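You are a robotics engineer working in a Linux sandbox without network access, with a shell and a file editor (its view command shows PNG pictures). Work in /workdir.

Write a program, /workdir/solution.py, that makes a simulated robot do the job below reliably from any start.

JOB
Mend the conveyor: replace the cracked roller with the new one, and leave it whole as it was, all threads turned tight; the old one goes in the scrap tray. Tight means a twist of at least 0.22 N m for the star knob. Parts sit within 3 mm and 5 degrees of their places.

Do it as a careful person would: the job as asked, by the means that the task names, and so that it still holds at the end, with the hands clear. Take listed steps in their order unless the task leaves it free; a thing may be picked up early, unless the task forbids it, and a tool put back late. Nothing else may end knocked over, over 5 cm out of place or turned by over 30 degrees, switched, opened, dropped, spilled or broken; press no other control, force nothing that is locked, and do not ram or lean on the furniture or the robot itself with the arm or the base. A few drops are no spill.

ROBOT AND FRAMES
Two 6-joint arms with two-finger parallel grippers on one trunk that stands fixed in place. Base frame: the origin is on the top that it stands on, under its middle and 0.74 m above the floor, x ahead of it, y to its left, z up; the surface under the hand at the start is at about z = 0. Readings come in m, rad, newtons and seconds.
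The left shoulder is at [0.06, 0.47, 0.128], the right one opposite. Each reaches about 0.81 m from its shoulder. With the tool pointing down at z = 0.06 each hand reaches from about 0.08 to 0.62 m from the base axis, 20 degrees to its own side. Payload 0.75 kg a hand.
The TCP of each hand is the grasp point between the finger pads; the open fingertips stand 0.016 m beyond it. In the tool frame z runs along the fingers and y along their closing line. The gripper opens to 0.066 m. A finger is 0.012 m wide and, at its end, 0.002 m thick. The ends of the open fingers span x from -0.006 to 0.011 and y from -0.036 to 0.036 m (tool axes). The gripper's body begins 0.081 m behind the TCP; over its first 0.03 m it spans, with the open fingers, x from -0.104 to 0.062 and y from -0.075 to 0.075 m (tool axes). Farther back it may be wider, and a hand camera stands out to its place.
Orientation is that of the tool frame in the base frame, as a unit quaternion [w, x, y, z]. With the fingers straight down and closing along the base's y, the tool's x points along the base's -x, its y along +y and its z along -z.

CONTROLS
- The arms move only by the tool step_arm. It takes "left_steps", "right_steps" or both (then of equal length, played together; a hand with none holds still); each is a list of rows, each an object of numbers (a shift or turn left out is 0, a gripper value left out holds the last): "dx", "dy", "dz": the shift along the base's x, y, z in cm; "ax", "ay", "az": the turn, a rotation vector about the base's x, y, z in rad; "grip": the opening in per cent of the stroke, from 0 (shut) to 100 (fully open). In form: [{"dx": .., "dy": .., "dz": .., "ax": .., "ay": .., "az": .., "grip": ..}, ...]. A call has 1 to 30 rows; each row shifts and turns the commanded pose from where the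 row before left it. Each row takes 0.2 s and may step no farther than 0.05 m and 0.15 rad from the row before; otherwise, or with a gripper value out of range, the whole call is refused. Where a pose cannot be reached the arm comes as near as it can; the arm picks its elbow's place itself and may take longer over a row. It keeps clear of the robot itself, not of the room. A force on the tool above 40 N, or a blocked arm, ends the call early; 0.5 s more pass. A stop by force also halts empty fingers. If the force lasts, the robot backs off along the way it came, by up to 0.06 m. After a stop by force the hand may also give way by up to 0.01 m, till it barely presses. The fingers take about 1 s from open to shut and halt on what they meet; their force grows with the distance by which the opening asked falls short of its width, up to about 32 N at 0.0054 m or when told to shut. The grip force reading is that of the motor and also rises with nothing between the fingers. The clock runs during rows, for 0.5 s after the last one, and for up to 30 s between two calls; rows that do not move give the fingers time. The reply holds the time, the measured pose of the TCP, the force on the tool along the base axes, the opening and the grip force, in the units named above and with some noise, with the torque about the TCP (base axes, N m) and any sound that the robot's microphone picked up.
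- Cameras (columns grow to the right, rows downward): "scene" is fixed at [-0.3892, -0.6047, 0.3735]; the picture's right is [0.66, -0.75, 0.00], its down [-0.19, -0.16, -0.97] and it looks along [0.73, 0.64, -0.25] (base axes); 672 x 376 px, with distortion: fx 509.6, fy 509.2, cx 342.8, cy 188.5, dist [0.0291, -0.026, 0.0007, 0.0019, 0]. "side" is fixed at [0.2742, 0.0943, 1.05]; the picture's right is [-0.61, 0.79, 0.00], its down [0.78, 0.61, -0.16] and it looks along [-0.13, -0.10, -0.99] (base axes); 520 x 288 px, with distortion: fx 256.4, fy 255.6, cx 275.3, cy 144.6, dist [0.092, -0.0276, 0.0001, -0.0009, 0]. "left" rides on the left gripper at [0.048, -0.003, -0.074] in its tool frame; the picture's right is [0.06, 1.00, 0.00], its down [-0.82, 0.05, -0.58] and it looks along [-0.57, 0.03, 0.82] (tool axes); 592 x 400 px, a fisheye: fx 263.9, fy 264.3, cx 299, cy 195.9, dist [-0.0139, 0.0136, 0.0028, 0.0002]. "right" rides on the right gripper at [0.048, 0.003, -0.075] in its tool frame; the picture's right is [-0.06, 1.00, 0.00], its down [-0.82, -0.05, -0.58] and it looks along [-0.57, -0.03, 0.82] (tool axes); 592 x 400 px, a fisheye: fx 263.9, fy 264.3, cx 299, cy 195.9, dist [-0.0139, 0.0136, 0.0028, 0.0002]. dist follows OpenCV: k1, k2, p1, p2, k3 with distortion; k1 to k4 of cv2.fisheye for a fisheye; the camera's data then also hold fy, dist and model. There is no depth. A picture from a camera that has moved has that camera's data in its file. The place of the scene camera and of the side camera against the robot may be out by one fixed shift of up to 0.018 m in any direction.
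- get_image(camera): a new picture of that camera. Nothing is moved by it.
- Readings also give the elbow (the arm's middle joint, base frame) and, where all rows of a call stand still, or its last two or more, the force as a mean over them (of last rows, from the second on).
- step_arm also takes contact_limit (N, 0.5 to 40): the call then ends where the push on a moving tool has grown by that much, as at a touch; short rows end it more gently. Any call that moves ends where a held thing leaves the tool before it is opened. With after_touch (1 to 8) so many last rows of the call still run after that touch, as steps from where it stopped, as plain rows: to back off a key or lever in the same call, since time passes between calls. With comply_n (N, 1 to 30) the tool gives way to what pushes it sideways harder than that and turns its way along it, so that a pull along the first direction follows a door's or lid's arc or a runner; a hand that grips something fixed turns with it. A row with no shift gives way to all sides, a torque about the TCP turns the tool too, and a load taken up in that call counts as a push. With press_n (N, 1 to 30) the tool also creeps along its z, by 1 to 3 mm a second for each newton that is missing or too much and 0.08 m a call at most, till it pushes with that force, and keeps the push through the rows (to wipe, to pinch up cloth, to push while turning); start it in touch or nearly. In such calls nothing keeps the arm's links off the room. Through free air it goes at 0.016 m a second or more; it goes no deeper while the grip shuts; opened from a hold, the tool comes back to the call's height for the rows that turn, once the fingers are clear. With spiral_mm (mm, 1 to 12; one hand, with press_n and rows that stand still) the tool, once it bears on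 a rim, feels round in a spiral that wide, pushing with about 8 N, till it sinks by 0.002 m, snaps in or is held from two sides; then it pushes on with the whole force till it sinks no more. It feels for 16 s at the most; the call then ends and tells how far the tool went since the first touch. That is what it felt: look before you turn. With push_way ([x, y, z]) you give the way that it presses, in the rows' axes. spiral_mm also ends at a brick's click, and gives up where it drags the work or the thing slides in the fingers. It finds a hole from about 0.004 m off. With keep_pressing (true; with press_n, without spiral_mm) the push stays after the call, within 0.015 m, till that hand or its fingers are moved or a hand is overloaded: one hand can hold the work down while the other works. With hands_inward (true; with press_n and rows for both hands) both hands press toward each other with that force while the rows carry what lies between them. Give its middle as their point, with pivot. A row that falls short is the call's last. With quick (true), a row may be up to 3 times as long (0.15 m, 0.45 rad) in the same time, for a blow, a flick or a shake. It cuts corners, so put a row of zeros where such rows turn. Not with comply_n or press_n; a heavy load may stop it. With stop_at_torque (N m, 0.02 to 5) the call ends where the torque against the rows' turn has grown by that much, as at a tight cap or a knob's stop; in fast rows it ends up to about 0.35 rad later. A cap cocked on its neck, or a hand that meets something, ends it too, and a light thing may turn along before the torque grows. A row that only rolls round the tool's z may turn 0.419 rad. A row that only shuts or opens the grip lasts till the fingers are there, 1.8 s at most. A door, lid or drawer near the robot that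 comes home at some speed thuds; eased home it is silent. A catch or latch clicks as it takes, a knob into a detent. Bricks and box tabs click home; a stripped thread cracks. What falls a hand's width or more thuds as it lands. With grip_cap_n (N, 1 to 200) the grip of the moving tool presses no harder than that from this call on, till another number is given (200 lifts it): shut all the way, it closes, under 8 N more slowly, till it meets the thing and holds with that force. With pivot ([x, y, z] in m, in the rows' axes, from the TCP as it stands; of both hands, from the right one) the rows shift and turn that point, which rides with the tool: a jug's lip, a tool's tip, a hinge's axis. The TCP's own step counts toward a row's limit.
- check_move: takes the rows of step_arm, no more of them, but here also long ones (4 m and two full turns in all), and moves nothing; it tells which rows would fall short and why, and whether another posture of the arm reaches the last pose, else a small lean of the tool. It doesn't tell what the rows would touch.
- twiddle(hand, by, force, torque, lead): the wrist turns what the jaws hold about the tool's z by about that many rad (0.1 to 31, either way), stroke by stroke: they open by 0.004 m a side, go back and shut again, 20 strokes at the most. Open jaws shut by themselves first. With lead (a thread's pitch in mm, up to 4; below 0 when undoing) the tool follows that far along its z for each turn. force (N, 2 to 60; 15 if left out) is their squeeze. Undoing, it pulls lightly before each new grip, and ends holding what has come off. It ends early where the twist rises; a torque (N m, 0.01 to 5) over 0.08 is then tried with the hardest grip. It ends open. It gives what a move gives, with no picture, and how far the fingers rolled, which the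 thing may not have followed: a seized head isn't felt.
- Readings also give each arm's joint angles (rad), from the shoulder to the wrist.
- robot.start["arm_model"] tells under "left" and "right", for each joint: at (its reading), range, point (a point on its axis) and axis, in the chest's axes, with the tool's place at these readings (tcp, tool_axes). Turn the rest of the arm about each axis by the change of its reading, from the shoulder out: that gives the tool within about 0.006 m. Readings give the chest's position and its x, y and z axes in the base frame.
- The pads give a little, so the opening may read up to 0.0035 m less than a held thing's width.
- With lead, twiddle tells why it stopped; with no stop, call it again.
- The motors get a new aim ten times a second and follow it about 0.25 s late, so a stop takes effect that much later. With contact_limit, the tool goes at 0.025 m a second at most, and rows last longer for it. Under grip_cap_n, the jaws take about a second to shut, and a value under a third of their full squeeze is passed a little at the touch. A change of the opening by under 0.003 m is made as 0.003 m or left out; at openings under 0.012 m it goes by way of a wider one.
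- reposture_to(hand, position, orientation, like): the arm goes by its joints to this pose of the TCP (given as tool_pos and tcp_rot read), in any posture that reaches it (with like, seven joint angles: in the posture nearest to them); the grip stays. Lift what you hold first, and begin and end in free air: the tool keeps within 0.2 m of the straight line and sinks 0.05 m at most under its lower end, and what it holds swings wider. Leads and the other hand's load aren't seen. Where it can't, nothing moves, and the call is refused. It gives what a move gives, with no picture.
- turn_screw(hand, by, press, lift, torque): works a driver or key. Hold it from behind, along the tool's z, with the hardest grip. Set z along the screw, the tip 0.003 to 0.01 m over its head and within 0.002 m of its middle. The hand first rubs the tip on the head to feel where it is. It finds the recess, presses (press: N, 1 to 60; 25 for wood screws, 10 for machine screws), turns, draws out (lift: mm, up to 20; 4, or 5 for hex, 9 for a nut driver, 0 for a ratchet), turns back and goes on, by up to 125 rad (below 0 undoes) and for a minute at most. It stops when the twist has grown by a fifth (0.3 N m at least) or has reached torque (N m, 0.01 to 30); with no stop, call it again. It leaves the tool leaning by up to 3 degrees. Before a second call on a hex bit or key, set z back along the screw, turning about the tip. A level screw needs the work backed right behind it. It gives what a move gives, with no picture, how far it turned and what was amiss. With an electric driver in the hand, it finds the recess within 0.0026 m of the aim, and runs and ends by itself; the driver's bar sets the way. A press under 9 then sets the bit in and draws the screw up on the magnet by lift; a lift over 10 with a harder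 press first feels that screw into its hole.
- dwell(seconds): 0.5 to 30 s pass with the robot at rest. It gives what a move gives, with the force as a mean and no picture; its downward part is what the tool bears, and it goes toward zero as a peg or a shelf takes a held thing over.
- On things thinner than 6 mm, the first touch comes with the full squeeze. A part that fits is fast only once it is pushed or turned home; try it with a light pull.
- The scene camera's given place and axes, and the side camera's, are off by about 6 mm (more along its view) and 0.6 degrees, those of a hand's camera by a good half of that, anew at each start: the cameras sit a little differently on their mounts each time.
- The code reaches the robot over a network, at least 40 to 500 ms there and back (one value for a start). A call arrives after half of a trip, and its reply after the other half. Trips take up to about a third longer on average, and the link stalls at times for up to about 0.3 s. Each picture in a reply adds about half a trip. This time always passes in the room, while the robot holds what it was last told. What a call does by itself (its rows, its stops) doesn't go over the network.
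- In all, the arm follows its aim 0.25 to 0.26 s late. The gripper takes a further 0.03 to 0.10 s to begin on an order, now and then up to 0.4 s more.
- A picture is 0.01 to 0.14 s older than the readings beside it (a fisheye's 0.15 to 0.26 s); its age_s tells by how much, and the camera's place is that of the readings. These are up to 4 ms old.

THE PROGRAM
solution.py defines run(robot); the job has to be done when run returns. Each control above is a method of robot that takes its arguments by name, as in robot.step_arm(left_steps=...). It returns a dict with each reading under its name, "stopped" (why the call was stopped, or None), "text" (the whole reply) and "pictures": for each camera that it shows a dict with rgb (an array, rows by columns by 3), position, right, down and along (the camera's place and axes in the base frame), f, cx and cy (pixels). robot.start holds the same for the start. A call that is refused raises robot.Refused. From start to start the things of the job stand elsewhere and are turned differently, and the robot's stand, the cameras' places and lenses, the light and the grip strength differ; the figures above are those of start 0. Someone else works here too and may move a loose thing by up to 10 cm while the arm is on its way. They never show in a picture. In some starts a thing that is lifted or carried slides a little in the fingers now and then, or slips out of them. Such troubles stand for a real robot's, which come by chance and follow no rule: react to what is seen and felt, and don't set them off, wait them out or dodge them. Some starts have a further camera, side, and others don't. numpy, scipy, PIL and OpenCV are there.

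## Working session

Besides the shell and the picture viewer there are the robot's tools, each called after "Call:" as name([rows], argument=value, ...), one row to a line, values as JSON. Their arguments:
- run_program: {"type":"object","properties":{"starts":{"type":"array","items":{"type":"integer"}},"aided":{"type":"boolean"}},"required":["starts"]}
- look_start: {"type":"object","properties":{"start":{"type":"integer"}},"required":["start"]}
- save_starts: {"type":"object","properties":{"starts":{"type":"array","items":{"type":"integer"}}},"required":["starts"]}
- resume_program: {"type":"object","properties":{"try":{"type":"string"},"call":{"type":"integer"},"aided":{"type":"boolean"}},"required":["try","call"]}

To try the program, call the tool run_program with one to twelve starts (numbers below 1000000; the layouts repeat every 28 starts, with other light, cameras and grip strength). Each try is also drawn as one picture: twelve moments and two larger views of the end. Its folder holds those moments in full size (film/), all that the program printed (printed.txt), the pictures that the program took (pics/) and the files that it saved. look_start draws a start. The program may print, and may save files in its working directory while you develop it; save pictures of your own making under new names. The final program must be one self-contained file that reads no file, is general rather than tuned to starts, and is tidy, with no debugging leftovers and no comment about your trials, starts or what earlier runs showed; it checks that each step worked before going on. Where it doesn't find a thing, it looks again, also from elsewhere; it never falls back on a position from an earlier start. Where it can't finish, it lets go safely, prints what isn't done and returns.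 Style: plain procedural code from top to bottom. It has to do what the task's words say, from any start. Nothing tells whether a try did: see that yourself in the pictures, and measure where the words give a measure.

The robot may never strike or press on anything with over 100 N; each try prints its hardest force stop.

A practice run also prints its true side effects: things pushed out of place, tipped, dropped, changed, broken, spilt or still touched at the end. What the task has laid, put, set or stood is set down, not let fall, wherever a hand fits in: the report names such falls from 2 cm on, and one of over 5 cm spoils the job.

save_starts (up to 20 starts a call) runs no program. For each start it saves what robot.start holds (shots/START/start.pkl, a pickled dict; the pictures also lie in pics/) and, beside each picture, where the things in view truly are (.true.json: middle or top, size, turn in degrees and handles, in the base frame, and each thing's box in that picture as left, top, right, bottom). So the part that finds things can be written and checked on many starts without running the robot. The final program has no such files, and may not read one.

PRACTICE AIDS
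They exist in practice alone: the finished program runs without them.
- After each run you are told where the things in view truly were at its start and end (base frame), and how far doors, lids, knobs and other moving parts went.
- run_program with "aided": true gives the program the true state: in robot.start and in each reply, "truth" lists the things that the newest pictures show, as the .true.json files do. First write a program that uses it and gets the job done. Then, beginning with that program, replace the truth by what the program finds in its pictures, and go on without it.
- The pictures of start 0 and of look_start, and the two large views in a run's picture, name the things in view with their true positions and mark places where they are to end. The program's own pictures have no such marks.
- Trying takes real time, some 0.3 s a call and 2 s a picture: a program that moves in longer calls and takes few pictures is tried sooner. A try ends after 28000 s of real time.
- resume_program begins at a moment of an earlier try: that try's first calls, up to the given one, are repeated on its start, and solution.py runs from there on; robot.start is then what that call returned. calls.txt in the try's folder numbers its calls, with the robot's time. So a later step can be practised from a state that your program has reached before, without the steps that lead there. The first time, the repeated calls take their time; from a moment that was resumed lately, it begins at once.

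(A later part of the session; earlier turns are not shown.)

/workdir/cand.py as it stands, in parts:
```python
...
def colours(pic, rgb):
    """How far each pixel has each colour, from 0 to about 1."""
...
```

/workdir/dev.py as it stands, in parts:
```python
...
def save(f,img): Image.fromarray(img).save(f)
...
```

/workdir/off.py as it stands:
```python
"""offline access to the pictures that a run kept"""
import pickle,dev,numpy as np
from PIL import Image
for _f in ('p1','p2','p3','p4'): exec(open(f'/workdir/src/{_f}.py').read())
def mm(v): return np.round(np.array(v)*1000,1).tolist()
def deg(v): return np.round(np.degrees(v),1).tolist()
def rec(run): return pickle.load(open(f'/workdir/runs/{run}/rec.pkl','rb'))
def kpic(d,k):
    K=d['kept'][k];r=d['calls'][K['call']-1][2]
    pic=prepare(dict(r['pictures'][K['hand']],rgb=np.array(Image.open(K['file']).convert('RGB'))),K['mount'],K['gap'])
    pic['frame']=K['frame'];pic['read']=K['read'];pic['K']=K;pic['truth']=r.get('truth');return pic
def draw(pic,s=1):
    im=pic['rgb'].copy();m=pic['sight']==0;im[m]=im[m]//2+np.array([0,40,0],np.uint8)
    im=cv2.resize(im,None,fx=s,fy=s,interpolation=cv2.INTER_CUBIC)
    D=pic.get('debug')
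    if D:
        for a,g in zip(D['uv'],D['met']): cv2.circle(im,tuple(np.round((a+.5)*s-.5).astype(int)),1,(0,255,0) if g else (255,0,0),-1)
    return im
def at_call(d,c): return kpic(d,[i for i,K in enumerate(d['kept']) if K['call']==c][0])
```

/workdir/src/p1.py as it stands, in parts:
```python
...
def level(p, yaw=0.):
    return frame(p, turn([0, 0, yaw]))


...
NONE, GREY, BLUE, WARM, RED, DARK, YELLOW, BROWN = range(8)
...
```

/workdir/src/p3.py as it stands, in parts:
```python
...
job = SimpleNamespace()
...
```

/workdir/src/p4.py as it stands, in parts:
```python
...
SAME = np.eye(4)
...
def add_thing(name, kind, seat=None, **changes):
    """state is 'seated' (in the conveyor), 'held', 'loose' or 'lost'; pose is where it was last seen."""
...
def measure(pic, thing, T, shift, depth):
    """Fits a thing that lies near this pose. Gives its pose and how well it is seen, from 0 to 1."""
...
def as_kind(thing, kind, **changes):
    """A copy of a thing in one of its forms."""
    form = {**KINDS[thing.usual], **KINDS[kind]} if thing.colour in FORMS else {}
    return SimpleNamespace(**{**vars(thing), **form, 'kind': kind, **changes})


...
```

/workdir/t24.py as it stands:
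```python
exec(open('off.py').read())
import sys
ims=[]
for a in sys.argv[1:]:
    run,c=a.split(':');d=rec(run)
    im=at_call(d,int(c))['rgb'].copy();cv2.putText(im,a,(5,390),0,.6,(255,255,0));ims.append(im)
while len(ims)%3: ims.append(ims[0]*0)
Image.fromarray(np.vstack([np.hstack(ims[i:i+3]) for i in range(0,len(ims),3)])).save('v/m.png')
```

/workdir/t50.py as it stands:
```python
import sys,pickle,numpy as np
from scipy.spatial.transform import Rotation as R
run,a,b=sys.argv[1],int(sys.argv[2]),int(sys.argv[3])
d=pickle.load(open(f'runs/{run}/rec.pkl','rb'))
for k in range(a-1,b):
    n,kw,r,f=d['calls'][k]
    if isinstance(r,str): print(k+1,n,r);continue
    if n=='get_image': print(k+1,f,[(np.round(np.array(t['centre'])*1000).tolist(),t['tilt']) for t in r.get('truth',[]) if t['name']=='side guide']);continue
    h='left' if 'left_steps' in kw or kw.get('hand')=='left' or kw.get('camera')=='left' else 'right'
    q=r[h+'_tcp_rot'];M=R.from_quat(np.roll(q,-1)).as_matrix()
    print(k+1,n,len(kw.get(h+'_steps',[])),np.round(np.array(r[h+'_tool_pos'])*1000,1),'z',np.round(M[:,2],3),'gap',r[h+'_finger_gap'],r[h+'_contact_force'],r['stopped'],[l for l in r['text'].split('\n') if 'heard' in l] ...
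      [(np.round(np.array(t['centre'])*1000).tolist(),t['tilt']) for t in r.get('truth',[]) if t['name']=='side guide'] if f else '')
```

```bash
cd /workdir && grep -c INJECT runs/045_*/o.txt | tr '\n' ' '; echo; grep -h "BREAKAWAY as tight" runs/045_*/o.txt | sed 's/np.float64(//g; s/)//g' | cut -c1-200; grep -h "turned" runs/0*/o.txt | awk '{for(i=1;i<=NF;i++) if($i=="twist") print $(i+1)}' | sort -n | tail -5 | tr '\n' ' '; grep -l SOUND runs/*/o.txt | wc -l; grep -h SOUND runs/*/o.txt | cut -d' ' -f3- | sed 's/[0-9.]\+//g' | sort | uniq -c | head; echo; awk '$1>=170 && $1<=260' runs/045_start20/o.txt | grep -v "travel\|lower" | awk '!/ spot / || $0 ~ /merit (1\.|0\.[8-9])/' | cut -c1-170
```

```text
runs/045_start14/o.txt:3 runs/045_start15/o.txt:2 runs/045_start16/o.txt:2 runs/045_start17/o.txt:4 runs/045_start18/o.txt:3 runs/045_start19/o.txt:4 runs/045_start20/o.txt:1 runs/045_start21/o.txt:3 
93 146.0 BREAKAWAY as tightened 0.36 [0.21, 0.27, 0.29, 0.35, 0.36, 0.35, 0.31, 0.3, 0.27, 0.2, 0.18, 0.17, 0.18, 0.13, 0.18, 0.17, 0.1, 0.07]
85 140.2 BREAKAWAY as tightened 0.32 [0.17, 0.32, 0.3, 0.26, 0.23, 0.2, 0.16, 0.15, 0.15, 0.14, 0.13, 0.12, 0.04]
89 153.6 BREAKAWAY as tightened 0.32 [0.17, 0.26, 0.3, 0.32, 0.31, 0.25, 0.24, 0.23, 0.2, 0.19, 0.19, 0.15, 0.14, 0.16, 0.13, 0.13, 0.09, 0.1, 0.07]
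100 165.6 BREAKAWAY as tightened 0.3 [0.22, 0.27, 0.29, 0.3, 0.25, 0.25, 0.23, 0.21, 0.17, 0.16, 0.15, 0.13, 0.15, 0.11, 0.1, 0.09, 0.1, 0.09, 0.01]
85 126.2 BREAKAWAY as tightened 0.33 [0.19, 0.28, 0.33, 0.31, 0.27, 0.26, 0.22, 0.22, 0.18, 0.17, 0.1, 0.13, 0.12, 0.07]
89 131.9 BREAKAWAY as tightened 0.31 [0.16, 0.31, 0.28, 0.27, 0.26, 0.21, 0.23, 0.2, 0.2, 0.11, 0.15, 0.12, 0.1, 0.11, 0.09, 0.06]
97 145.0 BREAKAWAY as tightened 0.38 [0.14, 0.29, 0.35, 0.38, 0.25, 0.22, 0.28, 0.23, 0.19, 0.19, 0.18, 0.12, 0.11, 0.09, 0.12, 0.1, 0.09, 0.03]
86 125.3 BREAKAWAY as tightened 0.31 [0.14, 0.31, 0.28, 0.21, 0.25, 0.24, 0.23, 0.21, 0.14, 0.18, 0.15, 0.13, 0.12, 0.13, 0.09, 0.1, 0.08, 0.09, 0.06]
0.46 0.46 0.46 0.47 0.47 30
     44 SOUND ['heard: thud']

172 293.4 held near knob 55 0.74 [-0.1, -0.4, 0.8] [0.6, 0.7, 2.5]  is [6.0, -0.4, 26.2]
178 301.7 laid near knob 0.4
180 304.8 TROUBLE the near knob had to be righted first
182 307.8 choose 4 of 9 cost 0.007 room 118.9 stretch 348.6 lean [0.0, 0.0]
185 310.8 choose 4 of 9 cost 0.013 room 105.7 stretch 348.6 lean [0.0, 0.0]
188 324.1 choose 4 of 9 cost 0.013 room 109.2 stretch 348.6 lean [0.0, 0.0]
192 338.0 locate left 370 0.85 [-3.3, 2.9, 3.6] [-1.2, 1.6, 1.0] at [138.8, 475.5, 174.3] roll 2.3
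192 338.0 spot near knob fallen knob 0 0.6 0.72 merit 1.02 [316.8, 510.5, -0.0] -43.2
192 338.0 FOUND near knob fallen knob loose [142.8, 480.6, 0.0] [([0.252, 0.029, 0.075], 0), ([0.312, 0.504, 0.015], 82)]
192 338.0 choose 2 of 22 cost 0.006 room 26.7 stretch 343.4 lean [-20.0, 18.8]
195 349.4 look near knob 0.13 [0.1, -3.0, -0.3] [-0.0, -0.0, 0.6] False
195 349.4 choose 4 of 9 cost 0.007 room 121.8 stretch 350.2 lean [0.0, 0.0]
198 361.9 choose 4 of 9 cost 0.011 room 109.4 stretch 350.2 lean [0.0, 0.0]
201 374.9 choose 4 of 9 cost 0.011 room 113.6 stretch 350.2 lean [0.0, 0.0]
205 387.9 locate left 257 0.85 [-2.4, 2.5, 2.1] [-1.2, 1.5, 0.9] at [143.6, 482.3, 169.4] roll 2.3
205 387.9 spot near knob fallen knob 0 0.62 0.61 merit 0.92 [318.5, 510.6, -0.0] -42.0
225 460.4 choose 4 of 9 cost 0.006 room 119.4 stretch 350.9 lean [0.0, 0.0]
228 463.4 choose 4 of 9 cost 0.011 room 126.1 stretch 350.9 lean [0.0, 0.0]
231 476.1 spot near knob upturned knob 0 0.57 0.55 merit 0.83 [324.8, 499.8, -1.3] 32.0
231 476.1 choose 9 of 10 cost 0.003 room 40.4 stretch 357.1 lean [-22.9, 19.3]
234 485.9 look near knob 0.42 [-3.8, -3.5, -0.1] [0.3, -0.7, 48.3] False
234 485.9 choose 4 of 9 cost 0.011 room 126.8 stretch 355.8 lean [0.0, 0.0]
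237 499.6 choose 4 of 9 cost 0.009 room 115.4 stretch 355.8 lean [0.0, 0.0]
240 511.9 choose 4 of 9 cost 0.009 room 118.4 stretch 355.8 lean [0.0, 0.0]
244 527.3 locate left 289 0.91 [-2.7, 2.5, 2.1] [-1.2, 1.7, 1.1] at [149.1, 471.8, 168.8] roll 2.2
244 527.3 spot near knob fallen knob 0 0.6 0.58 merit 0.87 [316.8, 510.0, -2.2] -43.0
```

```bash
cd /workdir && awk '$1>=340 && $1<=376' runs/045_start14/o.txt | grep -v "lower\| spot " | cut -c1-190; python3 t50.py 045_start14 366 373 | cut -c1-220; echo; awk '$1>=372 && $1<=410' runs/045_start21/o.txt | grep -v "lower\| spot " | cut -c1-170; echo;  awk '$1>=143 && $1<=192' runs/045_start16/o.txt | grep -v "lower\| spot " | cut -c1-170
```

```text
340 602.4 TROUBLE the far knob had to be righted first
342 605.6 choose 4 of 9 cost 0.01 room 121.4 stretch 365.7 lean [0.0, 0.0]
343 606.6 travel left cost 0.0 [[311.8, 534.0, 115.9], [317.0, 504.9, 170.0]]
345 610.1 FOUND far knob fallen knob loose [94.7, 466.0, 0.0] [([0.317, 0.507, 0.014], 82), ([-0.093, 0.189, 0.021], 0)]
345 610.1 choose 2 of 22 cost 0.007 room 25.5 stretch 290.7 lean [0.2, 27.5]
346 613.8 travel left cost 0.0 [[317.0, 505.6, 171.7], [320.3, 445.3, 98.1]]
348 617.4 look far knob 0.82 [-12.3, 6.6, -0.3] [-0.1, -0.1, 0.3] False
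348 617.4 choose 2 of 22 cost 0.003 room 26.7 stretch 278.0 lean [0.0, 27.5]
350 620.2 travel left cost 0.0 [[319.9, 444.9, 95.0], [308.3, 471.1, 90.0]]
353 622.5 look far knob 0.79 [0.4, 1.5, -5.1] [-0.2, 0.0, 1.8] False
353 622.5 choose 2 of 22 cost 0.002 room 25.6 stretch 279.8 lean [-0.8, 27.5]
354 624.6   settle [1.0, 0.0, -0.4] [0.0, -0.3, -0.1] 1
356 627.7   settle [-0.7, -0.2, -0.4] [0.3, 0.3, -0.0] 1
356 627.7   settle [-0.7, -0.2, -0.4] [0.3, 0.3, -0.0] 0
357 629.0 grasped far knob 30.7 32.9
358 630.5 place far knob [316.0, 504.0] -0.0 merit 12.5 8
358 630.5 aim 13 of 48 cost 0.006 room 90.2
359 636.4 travel left cost 0.0 [[310.2, 494.1, 90.0], [316.0, 512.4, 95.7]]
363 642.9 held far knob 56 0.77 [0.8, 0.2, -0.4] [0.1, -0.0, -0.1]  is [1.5, 0.2, 27.2]
367 649.7 laid far knob 7.4
369 653.2 TROUBLE the far knob had to be righted first
371 656.4 STOP stopped in row 6 (left hand): the arm was blocked (forearm on something outside); the commanded pose is now th [0.8 0.1 0.9] 0.02
372 657.3 choose 4 of 9 cost 0.011 room 120.0 stretch 359.9 lean [0.0, 0.0]
373 658.3 travel left cost 0.0 [[311.8, 568.0, 97.2], [315.7, 490.3, 170.0]]
375 663.0 FOUND far knob knob loose [80.8, 461.9, 0.0] [([0.306, 0.499, 0.021], 0), ([-0.093, 0.189, 0.021], 0)]
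375 663.0 choose 1 of 5 cost 0.009 room 75.5 stretch 284.9 lean [0.0, 0.0]
376 666.1 travel left cost 0.0 [[314.7, 488.9, 168.2], [306.8, 495.9, 131.0]]
366 step_arm 2 [317.2 507.7  46.2] z [-0.042 -0.822 -0.569] gap 0.0307 [-2.5, -0.3, 4.7] None [] 
367 step_arm 2 [317.4 507.8  45.9] z [-0.039 -0.824 -0.566] gap 0.0307 [-4.5, 0.6, 16.3] None [] 
368 step_arm 2 [317.7 507.8  45.9] z [-0.041 -0.824 -0.566] gap 0.0558 [-1.7, -0.2, -0.1] None [] 
369 step_arm 6 [315.7 544.1  71.3] z [-0.046 -0.824 -0.564] gap 0.0558 [0.2, 0.5, -2.0] None [] 
370 step_arm 2 [315.7 544.2  71.4] z [-0.046 -0.824 -0.564] gap 0.0658 [0.9, -0.1, -0.6] None [] 
371 step_arm 6 [313.9 564.5  94.7] z [-0.077 -0.834 -0.547] gap 0.0658 [0.8, 0.1, 0.9] stopped in row 6 (left hand): the arm was blocked (forearm on something outside); the commanded pose is now the measured one [] 
372 reposture_to 0 [313.8 564.4  94.6] z [-0.077 -0.834 -0.547] gap 0.0658 [1.0, 1.7, -1.1] None [] 
373 reposture_to 0 [313.8 564.4  94.6] z [-0.077 -0.834 -0.547] gap 0.0658 [1.3, 0.5, -0.7] None [] 

372 648.6 locate right 508 0.86 [-0.0, -1.4, -0.8] [-1.5, -1.3, -0.6] at [-7.0, -162.1, 169.4] roll 1.0
372 648.6 FOUND near knob fallen knob loose [30.5, -168.3, 0.0] [([-0.148, -0.168, 0.021], 0), ([0.211, -0.293, 0.012], 82)]
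372 648.6 choose 17 of 22 cost 0.147 room -1.1 stretch 247.6 lean [0.0, 0.0]
373 653.1 travel right cost 0.0 [[167.8, -282.4, 168.6], [205.5, -292.8, 106.0]]
375 659.2 locate right 192 0.86 [-2.9, -2.8, -0.5] [-1.6, -0.7, -0.4] at [29.7, -173.9, 106.1] roll -2.3
375 659.2 look near knob 0.82 [-1.2, -0.2, 0.2] [-0.5, -0.0, 0.6] True
375 659.2 choose 16 of 22 cost 0.135 room -0.8 stretch 248.1 lean [0.0, 0.0]
377 661.7 travel right cost 0.0 [[204.0, -294.8, 104.4], [204.4, -292.9, 90.0]]
380 668.5 look near knob 0.73 [-0.8, -0.5, 0.9] [0.1, -0.2, -0.0] False
380 668.5 choose 16 of 22 cost 0.123 room -0.8 stretch 247.6 lean [0.0, 0.0]
381 670.5   settle [0.2, -0.2, 0.1] [-0.3, -0.2, -0.2] 1
385 675.6 STOP stopped in row 2 (right hand): the force on the tool passed its limit at 42 N (the readings are from after the [-0.4 -0.3  2.5] 0.0
386 676.5 TROUBLE the right hand has met something
388 679.4 choose 4 of 9 cost 0.012 room 80.8 stretch 336.3 lean [0.0, 0.0]
389 680.3 travel right cost 0.0 [[203.7, -289.4, 90.0], [203.4, -288.7, 170.0]]
392 682.7 locate right 450 0.82 [-1.5, -1.6, 0.1] [-1.7, -1.1, -0.6] at [28.4, -166.7, 171.8] roll 0.9
392 682.7 FOUND near knob fallen knob loose [30.2, -168.9, 0.0] [([-0.148, -0.168, 0.021], 0), ([0.211, -0.293, 0.012], 82)]
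392 682.7 choose 20 of 22 cost 0.15 room -1.1 stretch 204.1 lean [19.6, 0.6]
393 689.1 travel right cost 0.2 [[203.8, -285.7, 173.1], [173.3, -294.4, 105.0]]
396 692.1 locate right 118 0.96 [0.3, 0.1, 0.4] [-0.6, -1.7, -0.6] at [-0.8, -172.7, 96.6] roll 1.4
396 692.1 look near knob 0.82 [0.2, 0.9, -0.1] [0.0, -0.0, 0.4] True
396 692.1 choose 20 of 22 cost 0.145 room -1.0 stretch 206.3 lean [19.6, 0.7]
398 694.6 travel right cost 0.2 [[173.8, -292.6, 105.0], [187.2, -293.3, 105.0]]
402 697.9 look near knob 0.7 [1.2, 0.2, -0.2] [0.1, -0.1, -0.8] False
402 697.9 choose 20 of 22 cost 0.144 room -1.0 stretch 207.7 lean [19.6, 0.4]
403 699.9   settle [0.2, 0.4, 1.0] [0.4, -0.0, -0.2] 1
404 701.8 STOP stopped in row 5 (right hand): the force on the tool changed by as much as was asked; the commanded pose now l [-2.  -2.4  7.5] -0.01
406 703.9 STOP stopped in row 2 (right hand): the force on the tool passed its limit at 48 N (the readings are from after the [-1.2 -1.7  5.2] 0.01
407 704.7 TROUBLE the right hand has met something
409 707.7 choose 4 of 9 cost 0.012 room 79.8 stretch 337.2 lean [0.0, 0.0]
410 708.7 travel right cost 0.0 [[183.2, -291.5, 90.0], [206.4, -287.7, 170.0]]

143 271.5 locate right 477 0.88 [2.7, 1.3, 3.8] [0.5, 2.9, -1.8] at [-111.8, -25.5, 172.1] roll 1.5
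143 271.5 FOUND near knob fallen knob loose [-120.1, -7.0, 0.0] [([0.252, -0.071, 0.075], 0), ([0.058, -0.073, 0.015], 82)]
143 271.5 choose 17 of 22 cost 0.341 room -6.5 stretch 413.6 lean [0.0, 0.0]
144 275.8 travel right cost 0.7 [[72.9, -89.6, 171.3], [62.5, -66.4, 165.0]]
147 279.3 locate right 396 0.9 [3.0, 2.8, 3.9] [0.2, 2.9, -2.2] at [-122.4, -1.8, 106.7] roll 1.1
147 279.3 look near knob 0.91 [-0.9, -0.6, 1.4] [0.1, 0.0, -1.0] True
147 279.3 choose 17 of 22 cost 0.35 room -6.8 stretch 411.0 lean [0.0, 0.0]
149 282.5 travel right cost 2.1 [[61.9, -65.9, 240.0], [61.7, -67.1, 240.0]]
153 289.1 locate right 279 0.97 [2.7, 3.3, 4.2] [0.3, 3.0, -2.5] at [-123.3, -3.2, 70.5] roll 1.1
153 289.1 look near knob 0.77 [-0.8, -0.1, 0.5] [0.1, -0.1, 0.0] True
153 289.1 choose 10 of 22 cost 0.331 room -6.2 stretch 384.0 lean [-5.3, 10.1]
155 296.5   settle [0.6, -1.0, -0.5] [-0.3, -0.1, 0.3] 2
159 302.7   settle [12.2, -3.7, -7.3] [-1.6, 0.1, -1.9] 2
161 305.2   settle [12.2, -3.6, -7.2] [-1.6, 0.2, -2.2] 1
161 305.2 TROUBLE the fingers do not get round the near knob
163 308.8 choose 4 of 9 cost 0.004 room 47.4 stretch 462.1 lean [0.0, 0.0]
164 310.0 travel right cost 0.0 [[47.7, -65.9, 90.0], [63.1, -71.3, 170.0]]
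167 314.1 locate right 458 0.85 [3.1, 2.8, 4.3] [-0.1, 2.8, -1.8] at [-120.6, -7.6, 169.0] roll 1.6
167 314.1 choose 4 of 9 cost 0.008 room 21.3 stretch 461.4 lean [0.0, 0.0]
168 329.3 travel right cost 0.0 [[64.4, -70.2, 169.9], [63.1, -71.3, 170.0]]
170 333.9 locate right 397 0.97 [1.1, 3.6, 3.8] [-0.2, 2.9, -2.1] at [-123.1, -7.5, 169.7] roll -0.5
170 333.9 FOUND near knob fallen knob loose [-121.0, -7.0, 0.0] [([0.252, -0.071, 0.075], 0), ([0.058, -0.073, 0.015], 82)]
170 333.9 choose 17 of 22 cost 0.399 room -7.9 stretch 409.1 lean [0.0, 0.0]
171 338.2 travel right cost 0.7 [[61.7, -71.5, 169.9], [61.7, -66.4, 165.0]]
174 343.4 locate right 384 0.88 [2.6, 3.7, 4.5] [-0.1, 3.0, -2.4] at [-122.0, -2.8, 108.0] roll 1.1
174 343.4 look near knob 0.92 [-0.5, -0.5, 1.7] [-0.1, -0.1, 1.0] True
174 343.4 choose 17 of 22 cost 0.361 room -7.1 stretch 409.2 lean [0.0, 0.0]
176 346.7 travel right cost 2.7 [[63.1, -66.1, 240.0], [61.2, -66.9, 240.0]]
180 353.5 locate right 280 0.96 [2.8, 3.7, 3.6] [0.1, 2.8, -2.6] at [-123.1, -2.3, 71.9] roll 1.1
180 353.5 look near knob 0.78 [0.1, -0.1, -0.5] [-0.0, -0.1, 0.1] True
180 353.5 choose 17 of 22 cost 0.356 room -7.0 stretch 409.7 lean [0.0, 0.0]
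183 358.1   settle [-0.7, -0.9, -6.7] [-0.2, 0.1, 0.2] 2
187 363.0   settle [-0.6, -0.5, -32.7] [-0.1, 0.1, 0.2] 2
189 365.5   settle [-0.7, -0.4, -32.6] [-0.1, 0.1, 0.2] 1
189 365.5 TROUBLE the fingers do not get round the near knob
191 369.8 choose 4 of 9 cost 0.002 room 47.5 stretch 461.5 lean [0.0, 0.0]
192 371.0 travel right cost 0.0 [[63.6, -55.6, 167.8], [63.4, -71.1, 170.0]]
```

```bash
cd /workdir && python3 t24.py 045_start20:192 045_start20:195 045_start20:231 045_start20:234; grep -c "changed by as much" runs/044_*/o.txt | tr '\n' ' '
```

```text
runs/044_start192/o.txt:0 runs/044_start193/o.txt:0 runs/044_start194/o.txt:0 runs/044_start195/o.txt:0 runs/044_start196/o.txt:0 runs/044_start197/o.txt:0 runs/044_start198/o.txt:0 runs/044_start199/o.txt:0 runs/044_start200/o.txt:0 runs/044_start201/o.txt:0 runs/044_start202/o.txt:0 runs/044_start203/o.txt:0 
```

View /workdir/v/m.png

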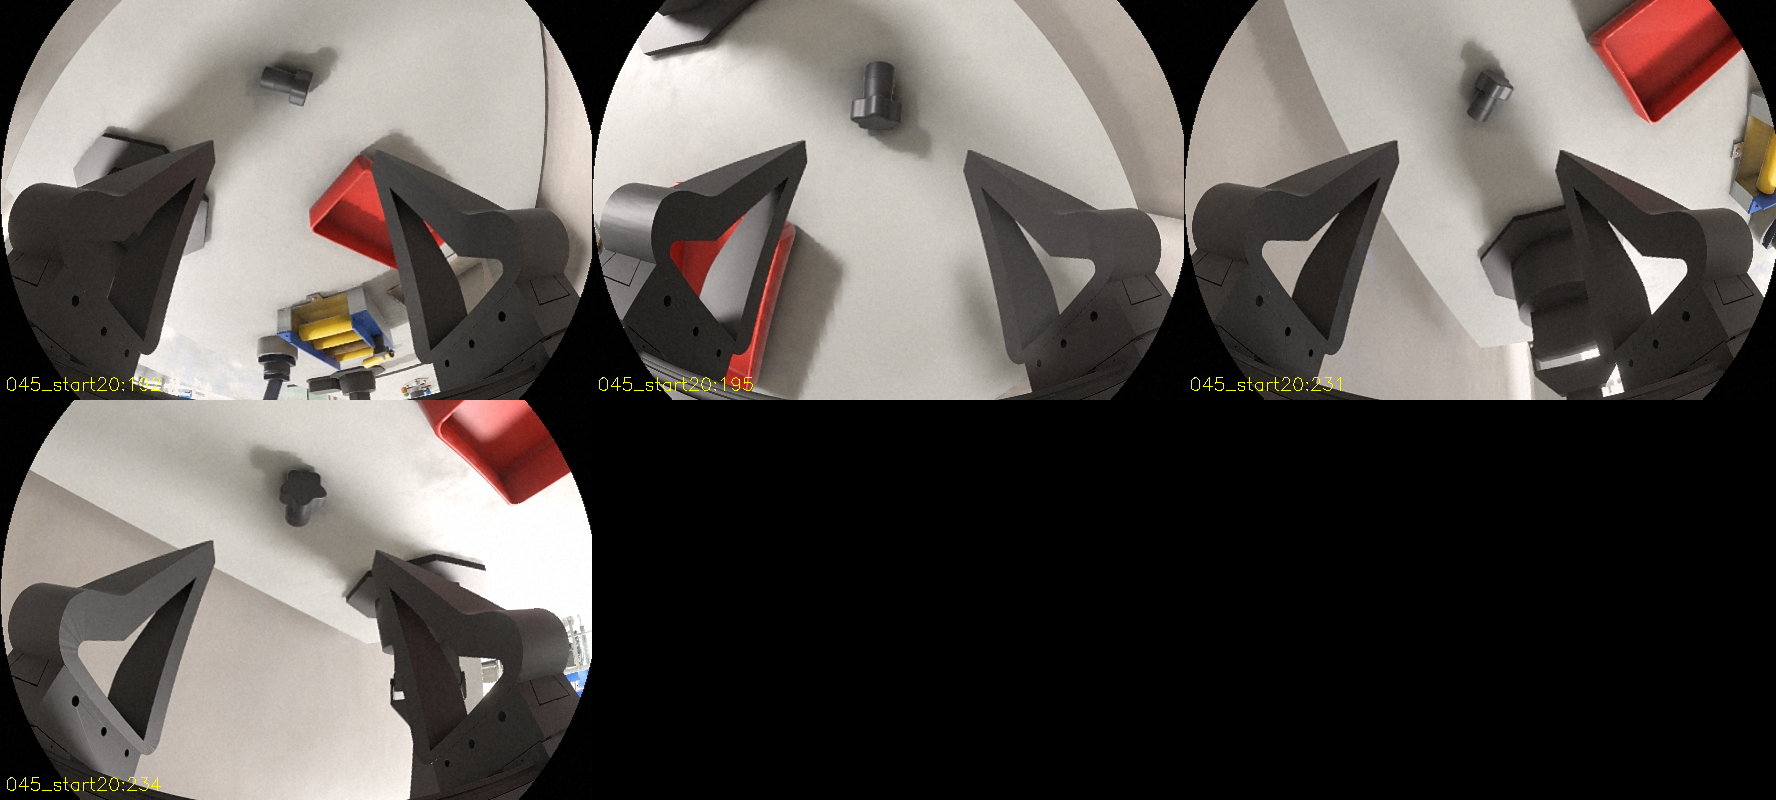

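```bash
cd /workdir && cat t24.py; cat g1.py | head -60; ls *.py | tr '\n' ' '
```

```text
exec(open('off.py').read())
import sys
ims=[]
for a in sys.argv[1:]:
    run,c=a.split(':');d=rec(run)
    im=at_call(d,int(c))['rgb'].copy();cv2.putText(im,a,(5,390),0,.6,(255,255,0));ims.append(im)
while len(ims)%3: ims.append(ims[0]*0)
Image.fromarray(np.vstack([np.hstack(ims[i:i+3]) for i in range(0,len(ims),3)])).save('v/m.png')
"""offline cases of lost guides from aided injection runs"""
import sys,glob,pickle,re,time,os,numpy as np
from PIL import Image
exec(''.join(open(f'/workdir/src/{f}.py').read() for f in ('p1','p2','p3','p4')))
LOG=[]
def note(*a): LOG.append(a)
def keep(*a): pass
def mm(v): return np.round(np.array(v)*1000,1).tolist()
def deg(v): return np.round(np.degrees(v),1).tolist()
MID=np.array([0,-.013,.013])
def build(pattern):
    cases=[]
    for run in sorted(glob.glob(f'runs/{pattern}*')):
        d=pickle.load(open(run+'/rec.pkl','rb'));L=open(run+'/o.txt').read().split('\n')
        e=[l for l in L if ' error ' in l][0];m=re.findall(r'\[[^\]]*\]',e);C=level(np.array(eval(m[2]))/1000,np.radians(float(e.split()[-1])))
        last=None;seen=set()
        for i,l in enumerate(L):
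            if 'INJECT drop' in l: last=(int(l.split()[0]),np.array(eval(re.findall(r'\[[^\]]*\]',l)[0]))/1000)
            if 'had to be righted' in l and 'NOT REC' not in l: last=(int(l.split()[0]),None)
            if ' FOUND ' in l and last:
                name=' '.join(l.split()[3:5]);Ks=[K for K in d['kept'] if K['call']>last[0]][:3]
                tr=d['calls'][Ks[0]['call']-1][2]['truth'];G=[t for t in tr if t['name']=='side guide']
                R=[t for t in tr if 'roller' in t['name'] and t['centre'][2]>.04]
                # which is the lost one: not the one that lay still before
                before=[t for t in d['calls'][[K for K in d['kept'] if K['call']<=last[0]][-1]['call']-1][2]['truth'] if t['name']=='side guide']
                found=put(C,np.array(eval(re.findall(r'\[[^\]]*\]',l)[0]))/1000)
                still=[min([length(np.array(g['centre'])-b['centre']) for b in before]+[9]) for g in G]
                k=int(np.argmax(still)) if len(G)==2 else 0
                pics=[]
                for K in Ks:
                    r=d['calls'][K['call']-1][2]
                    if any(length(np.array(t['centre'])-G[k]['centre'])<.002 for t in r['truth'] if t['name']=='side guide'):
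                        pics.append((dict(r['pictures'][K['hand']]),K))
                cases.append(dict(run=run[5:],call=Ks[0]['call'],name=name,C=C,truth=tr,target=G[k],other=G[1-k] if len(G)==2 else None,pics=pics,
                                  last=put(C,last[1]) if last[1] is not None else np.array(G[k]['centre'])+[.01,.01,0],start=d['start']['truth']))
                last=None
    return cases
def stage(c):
    """sets job up as the program would know it, in true coordinates; gives the guide and its pictures"""
    R=[t['centre'] for t in c['start'] if t['name']=='star knob'];mid=np.mean(R,0)*[1,1,0]+[0,.001,0]
    job.conveyor=level(mid);job.things=[];S=job.conveyor@inv(c['C'])
    for y in SLOTS: add_thing('roller','roller',job.conveyor@roller_seat(y))
    for t in c['truth']:
        p=np.array(t.get('centre',[0,0,0]));a=np.radians(t['yaw'])
        if t['name']=='star knob': k=add_thing('knob','knob');k.state,k.pose='loose',level(p*[1,1,0])
        if t['name']=='new roller': k=add_thing('new','roller');k.state,k.pose='loose',level(p,a)
        if t['name']=='scrap tray': k=add_thing('tray','tray');k.state,k.pose='loose',level(p*[1,1,0],a)
    o=c['other']
    if o:
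        k=add_thing('other','guide');k.pose=level(o['centre'],np.radians(o['yaw']+180))@frame(R=turn([-np.radians(o['tilt']),0,0]))@frame(-MID)
        k.state='seated' if abs(o['centre'][2]-.063)<.002 else 'loose'
    g=add_thing(c['name'],'guide',job.conveyor@guide_seat(1 if 'far' in c['name'] else -1));g.state='lost';g.pose=level(put(S,c['last']),heading(g.seat))
    pics=[]
    for p,K in c['pics']:
        pic=prepare(dict(p,rgb=np.array(Image.open(K['file']).convert('RGB'))),K['mount'],K['gap'])
        pic['frame'],pic['read']=S@K['frame'],K['read']
        job.active=SimpleNamespace(mount=K['mount'],name=K['hand'])
        T=see_conveyor(job.active,pic,None,100);pic['located']=T is not None
        pics.append(pic if T is None else dict(pic,frame=job.conveyor@inv(T)@pic['frame']))
    return g,pics
cand.py core0.py dev.py e.py e1.py e10.py e11.py e12.py e2.py e3.py e4.py e5.py e6.py e7.py e8.py e9.py ed.py explib.py g1.py g2.py g3.py g4.py g5.py g6.py g7.py kin0.py mkstate.py mont.py mot0.py off.py sh.py solution.py t1.py t10.py t11.py t12.py t13.py t14.py t15.py t16.py t17.py t18.py t19.py t2.py t20.py t21.py t22.py t23.py t24.py t25.py t26.py t27.py t28.py t29.py t3.py t30.py t31.py t32.py t33.py t34.py t35.py t36.py t37.py t38.py t39.py t4.py t40.py t41.py t5.py t50.py t6.py t7.py t8.py t9.py tab.py tab2.py tr.py wrap.py 
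```

```bash
cd /workdir && cat off.py | head -30; cat > k1.py <<'EOF'
exec(open('off.py').read())
d=rec('045_start20')
job.conveyor=level([.18,.03,0]);job.things=[];job.active=None
k=add_thing('knob','knob');ims=[]
for c,guess in ((192,level([.3168,.5105,0],np.radians(-43))),(195,level([.3168,.5105,0],np.radians(-43))),(231,level([.3168,.5105,0],np.radians(-43)))):
    pic=at_call(d,c);f=as_kind(k,'fallen knob',starts=[(SAME,0)])
    T,q=measure(pic,f,guess,.006,.008);print(c,q,mm(T[:3,3]),pic['bright'])
    D=pic['debug'];S=6;c0=np.round(D['uv'].mean(0)).astype(int);x0,y0=max(c0[0]-50,0),max(c0[1]-50,0)
    a=cv2.resize(pic['rgb'][y0:y0+100,x0:x0+100],None,fx=S,fy=S,interpolation=cv2.INTER_NEAREST)
    b=cv2.resize(np.uint8(np.clip(colours(pic,pic['image'])[y0:y0+100,x0:x0+100,DARK],0,1)*255),None,fx=S,fy=S,interpolation=cv2.INTER_NEAREST)
    for u,s,m in zip(D['uv'],D['seen'],D['met']):
        cv2.circle(a,tuple(np.round((u-[x0,y0]+.5)*S).astype(int)),2,(0,255,0) if m else (255,0,0),-1);cv2.circle(a,tuple(np.round((s-[x0,y0]+.5)*S).astype(int)),1,(0,0,255),-1)
    ims.append(np.vstack([a,np.dstack([b]*3)]))
Image.fromarray(np.hstack(ims)).save('v/k1.png')
EOF
python3 k1.py
```

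```text
"""offline access to the pictures that a run kept"""
import pickle,dev,numpy as np
from PIL import Image
for _f in ('p1','p2','p3','p4'): exec(open(f'/workdir/src/{_f}.py').read())
def mm(v): return np.round(np.array(v)*1000,1).tolist()
def deg(v): return np.round(np.degrees(v),1).tolist()
def rec(run): return pickle.load(open(f'/workdir/runs/{run}/rec.pkl','rb'))
def kpic(d,k):
    K=d['kept'][k];r=d['calls'][K['call']-1][2]
    pic=prepare(dict(r['pictures'][K['hand']],rgb=np.array(Image.open(K['file']).convert('RGB'))),K['mount'],K['gap'])
    pic['frame']=K['frame'];pic['read']=K['read'];pic['K']=K;pic['truth']=r.get('truth');return pic
def draw(pic,s=1):
    im=pic['rgb'].copy();m=pic['sight']==0;im[m]=im[m]//2+np.array([0,40,0],np.uint8)
    im=cv2.resize(im,None,fx=s,fy=s,interpolation=cv2.INTER_CUBIC)
    D=pic.get('debug')
    if D:
        for a,g in zip(D['uv'],D['met']): cv2.circle(im,tuple(np.round((a+.5)*s-.5).astype(int)),1,(0,255,0) if g else (255,0,0),-1)
    return im
def at_call(d,c): return kpic(d,[i for i,K in enumerate(d['kept']) if K['call']==c][0])
192 0.675 [317.7, 517.7, -3.6] 207.0
195 0.109375 [316.9, 507.5, -0.0] 203.0
231 0.3654661016949153 [321.5, 506.3, -0.3] 196.0
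```

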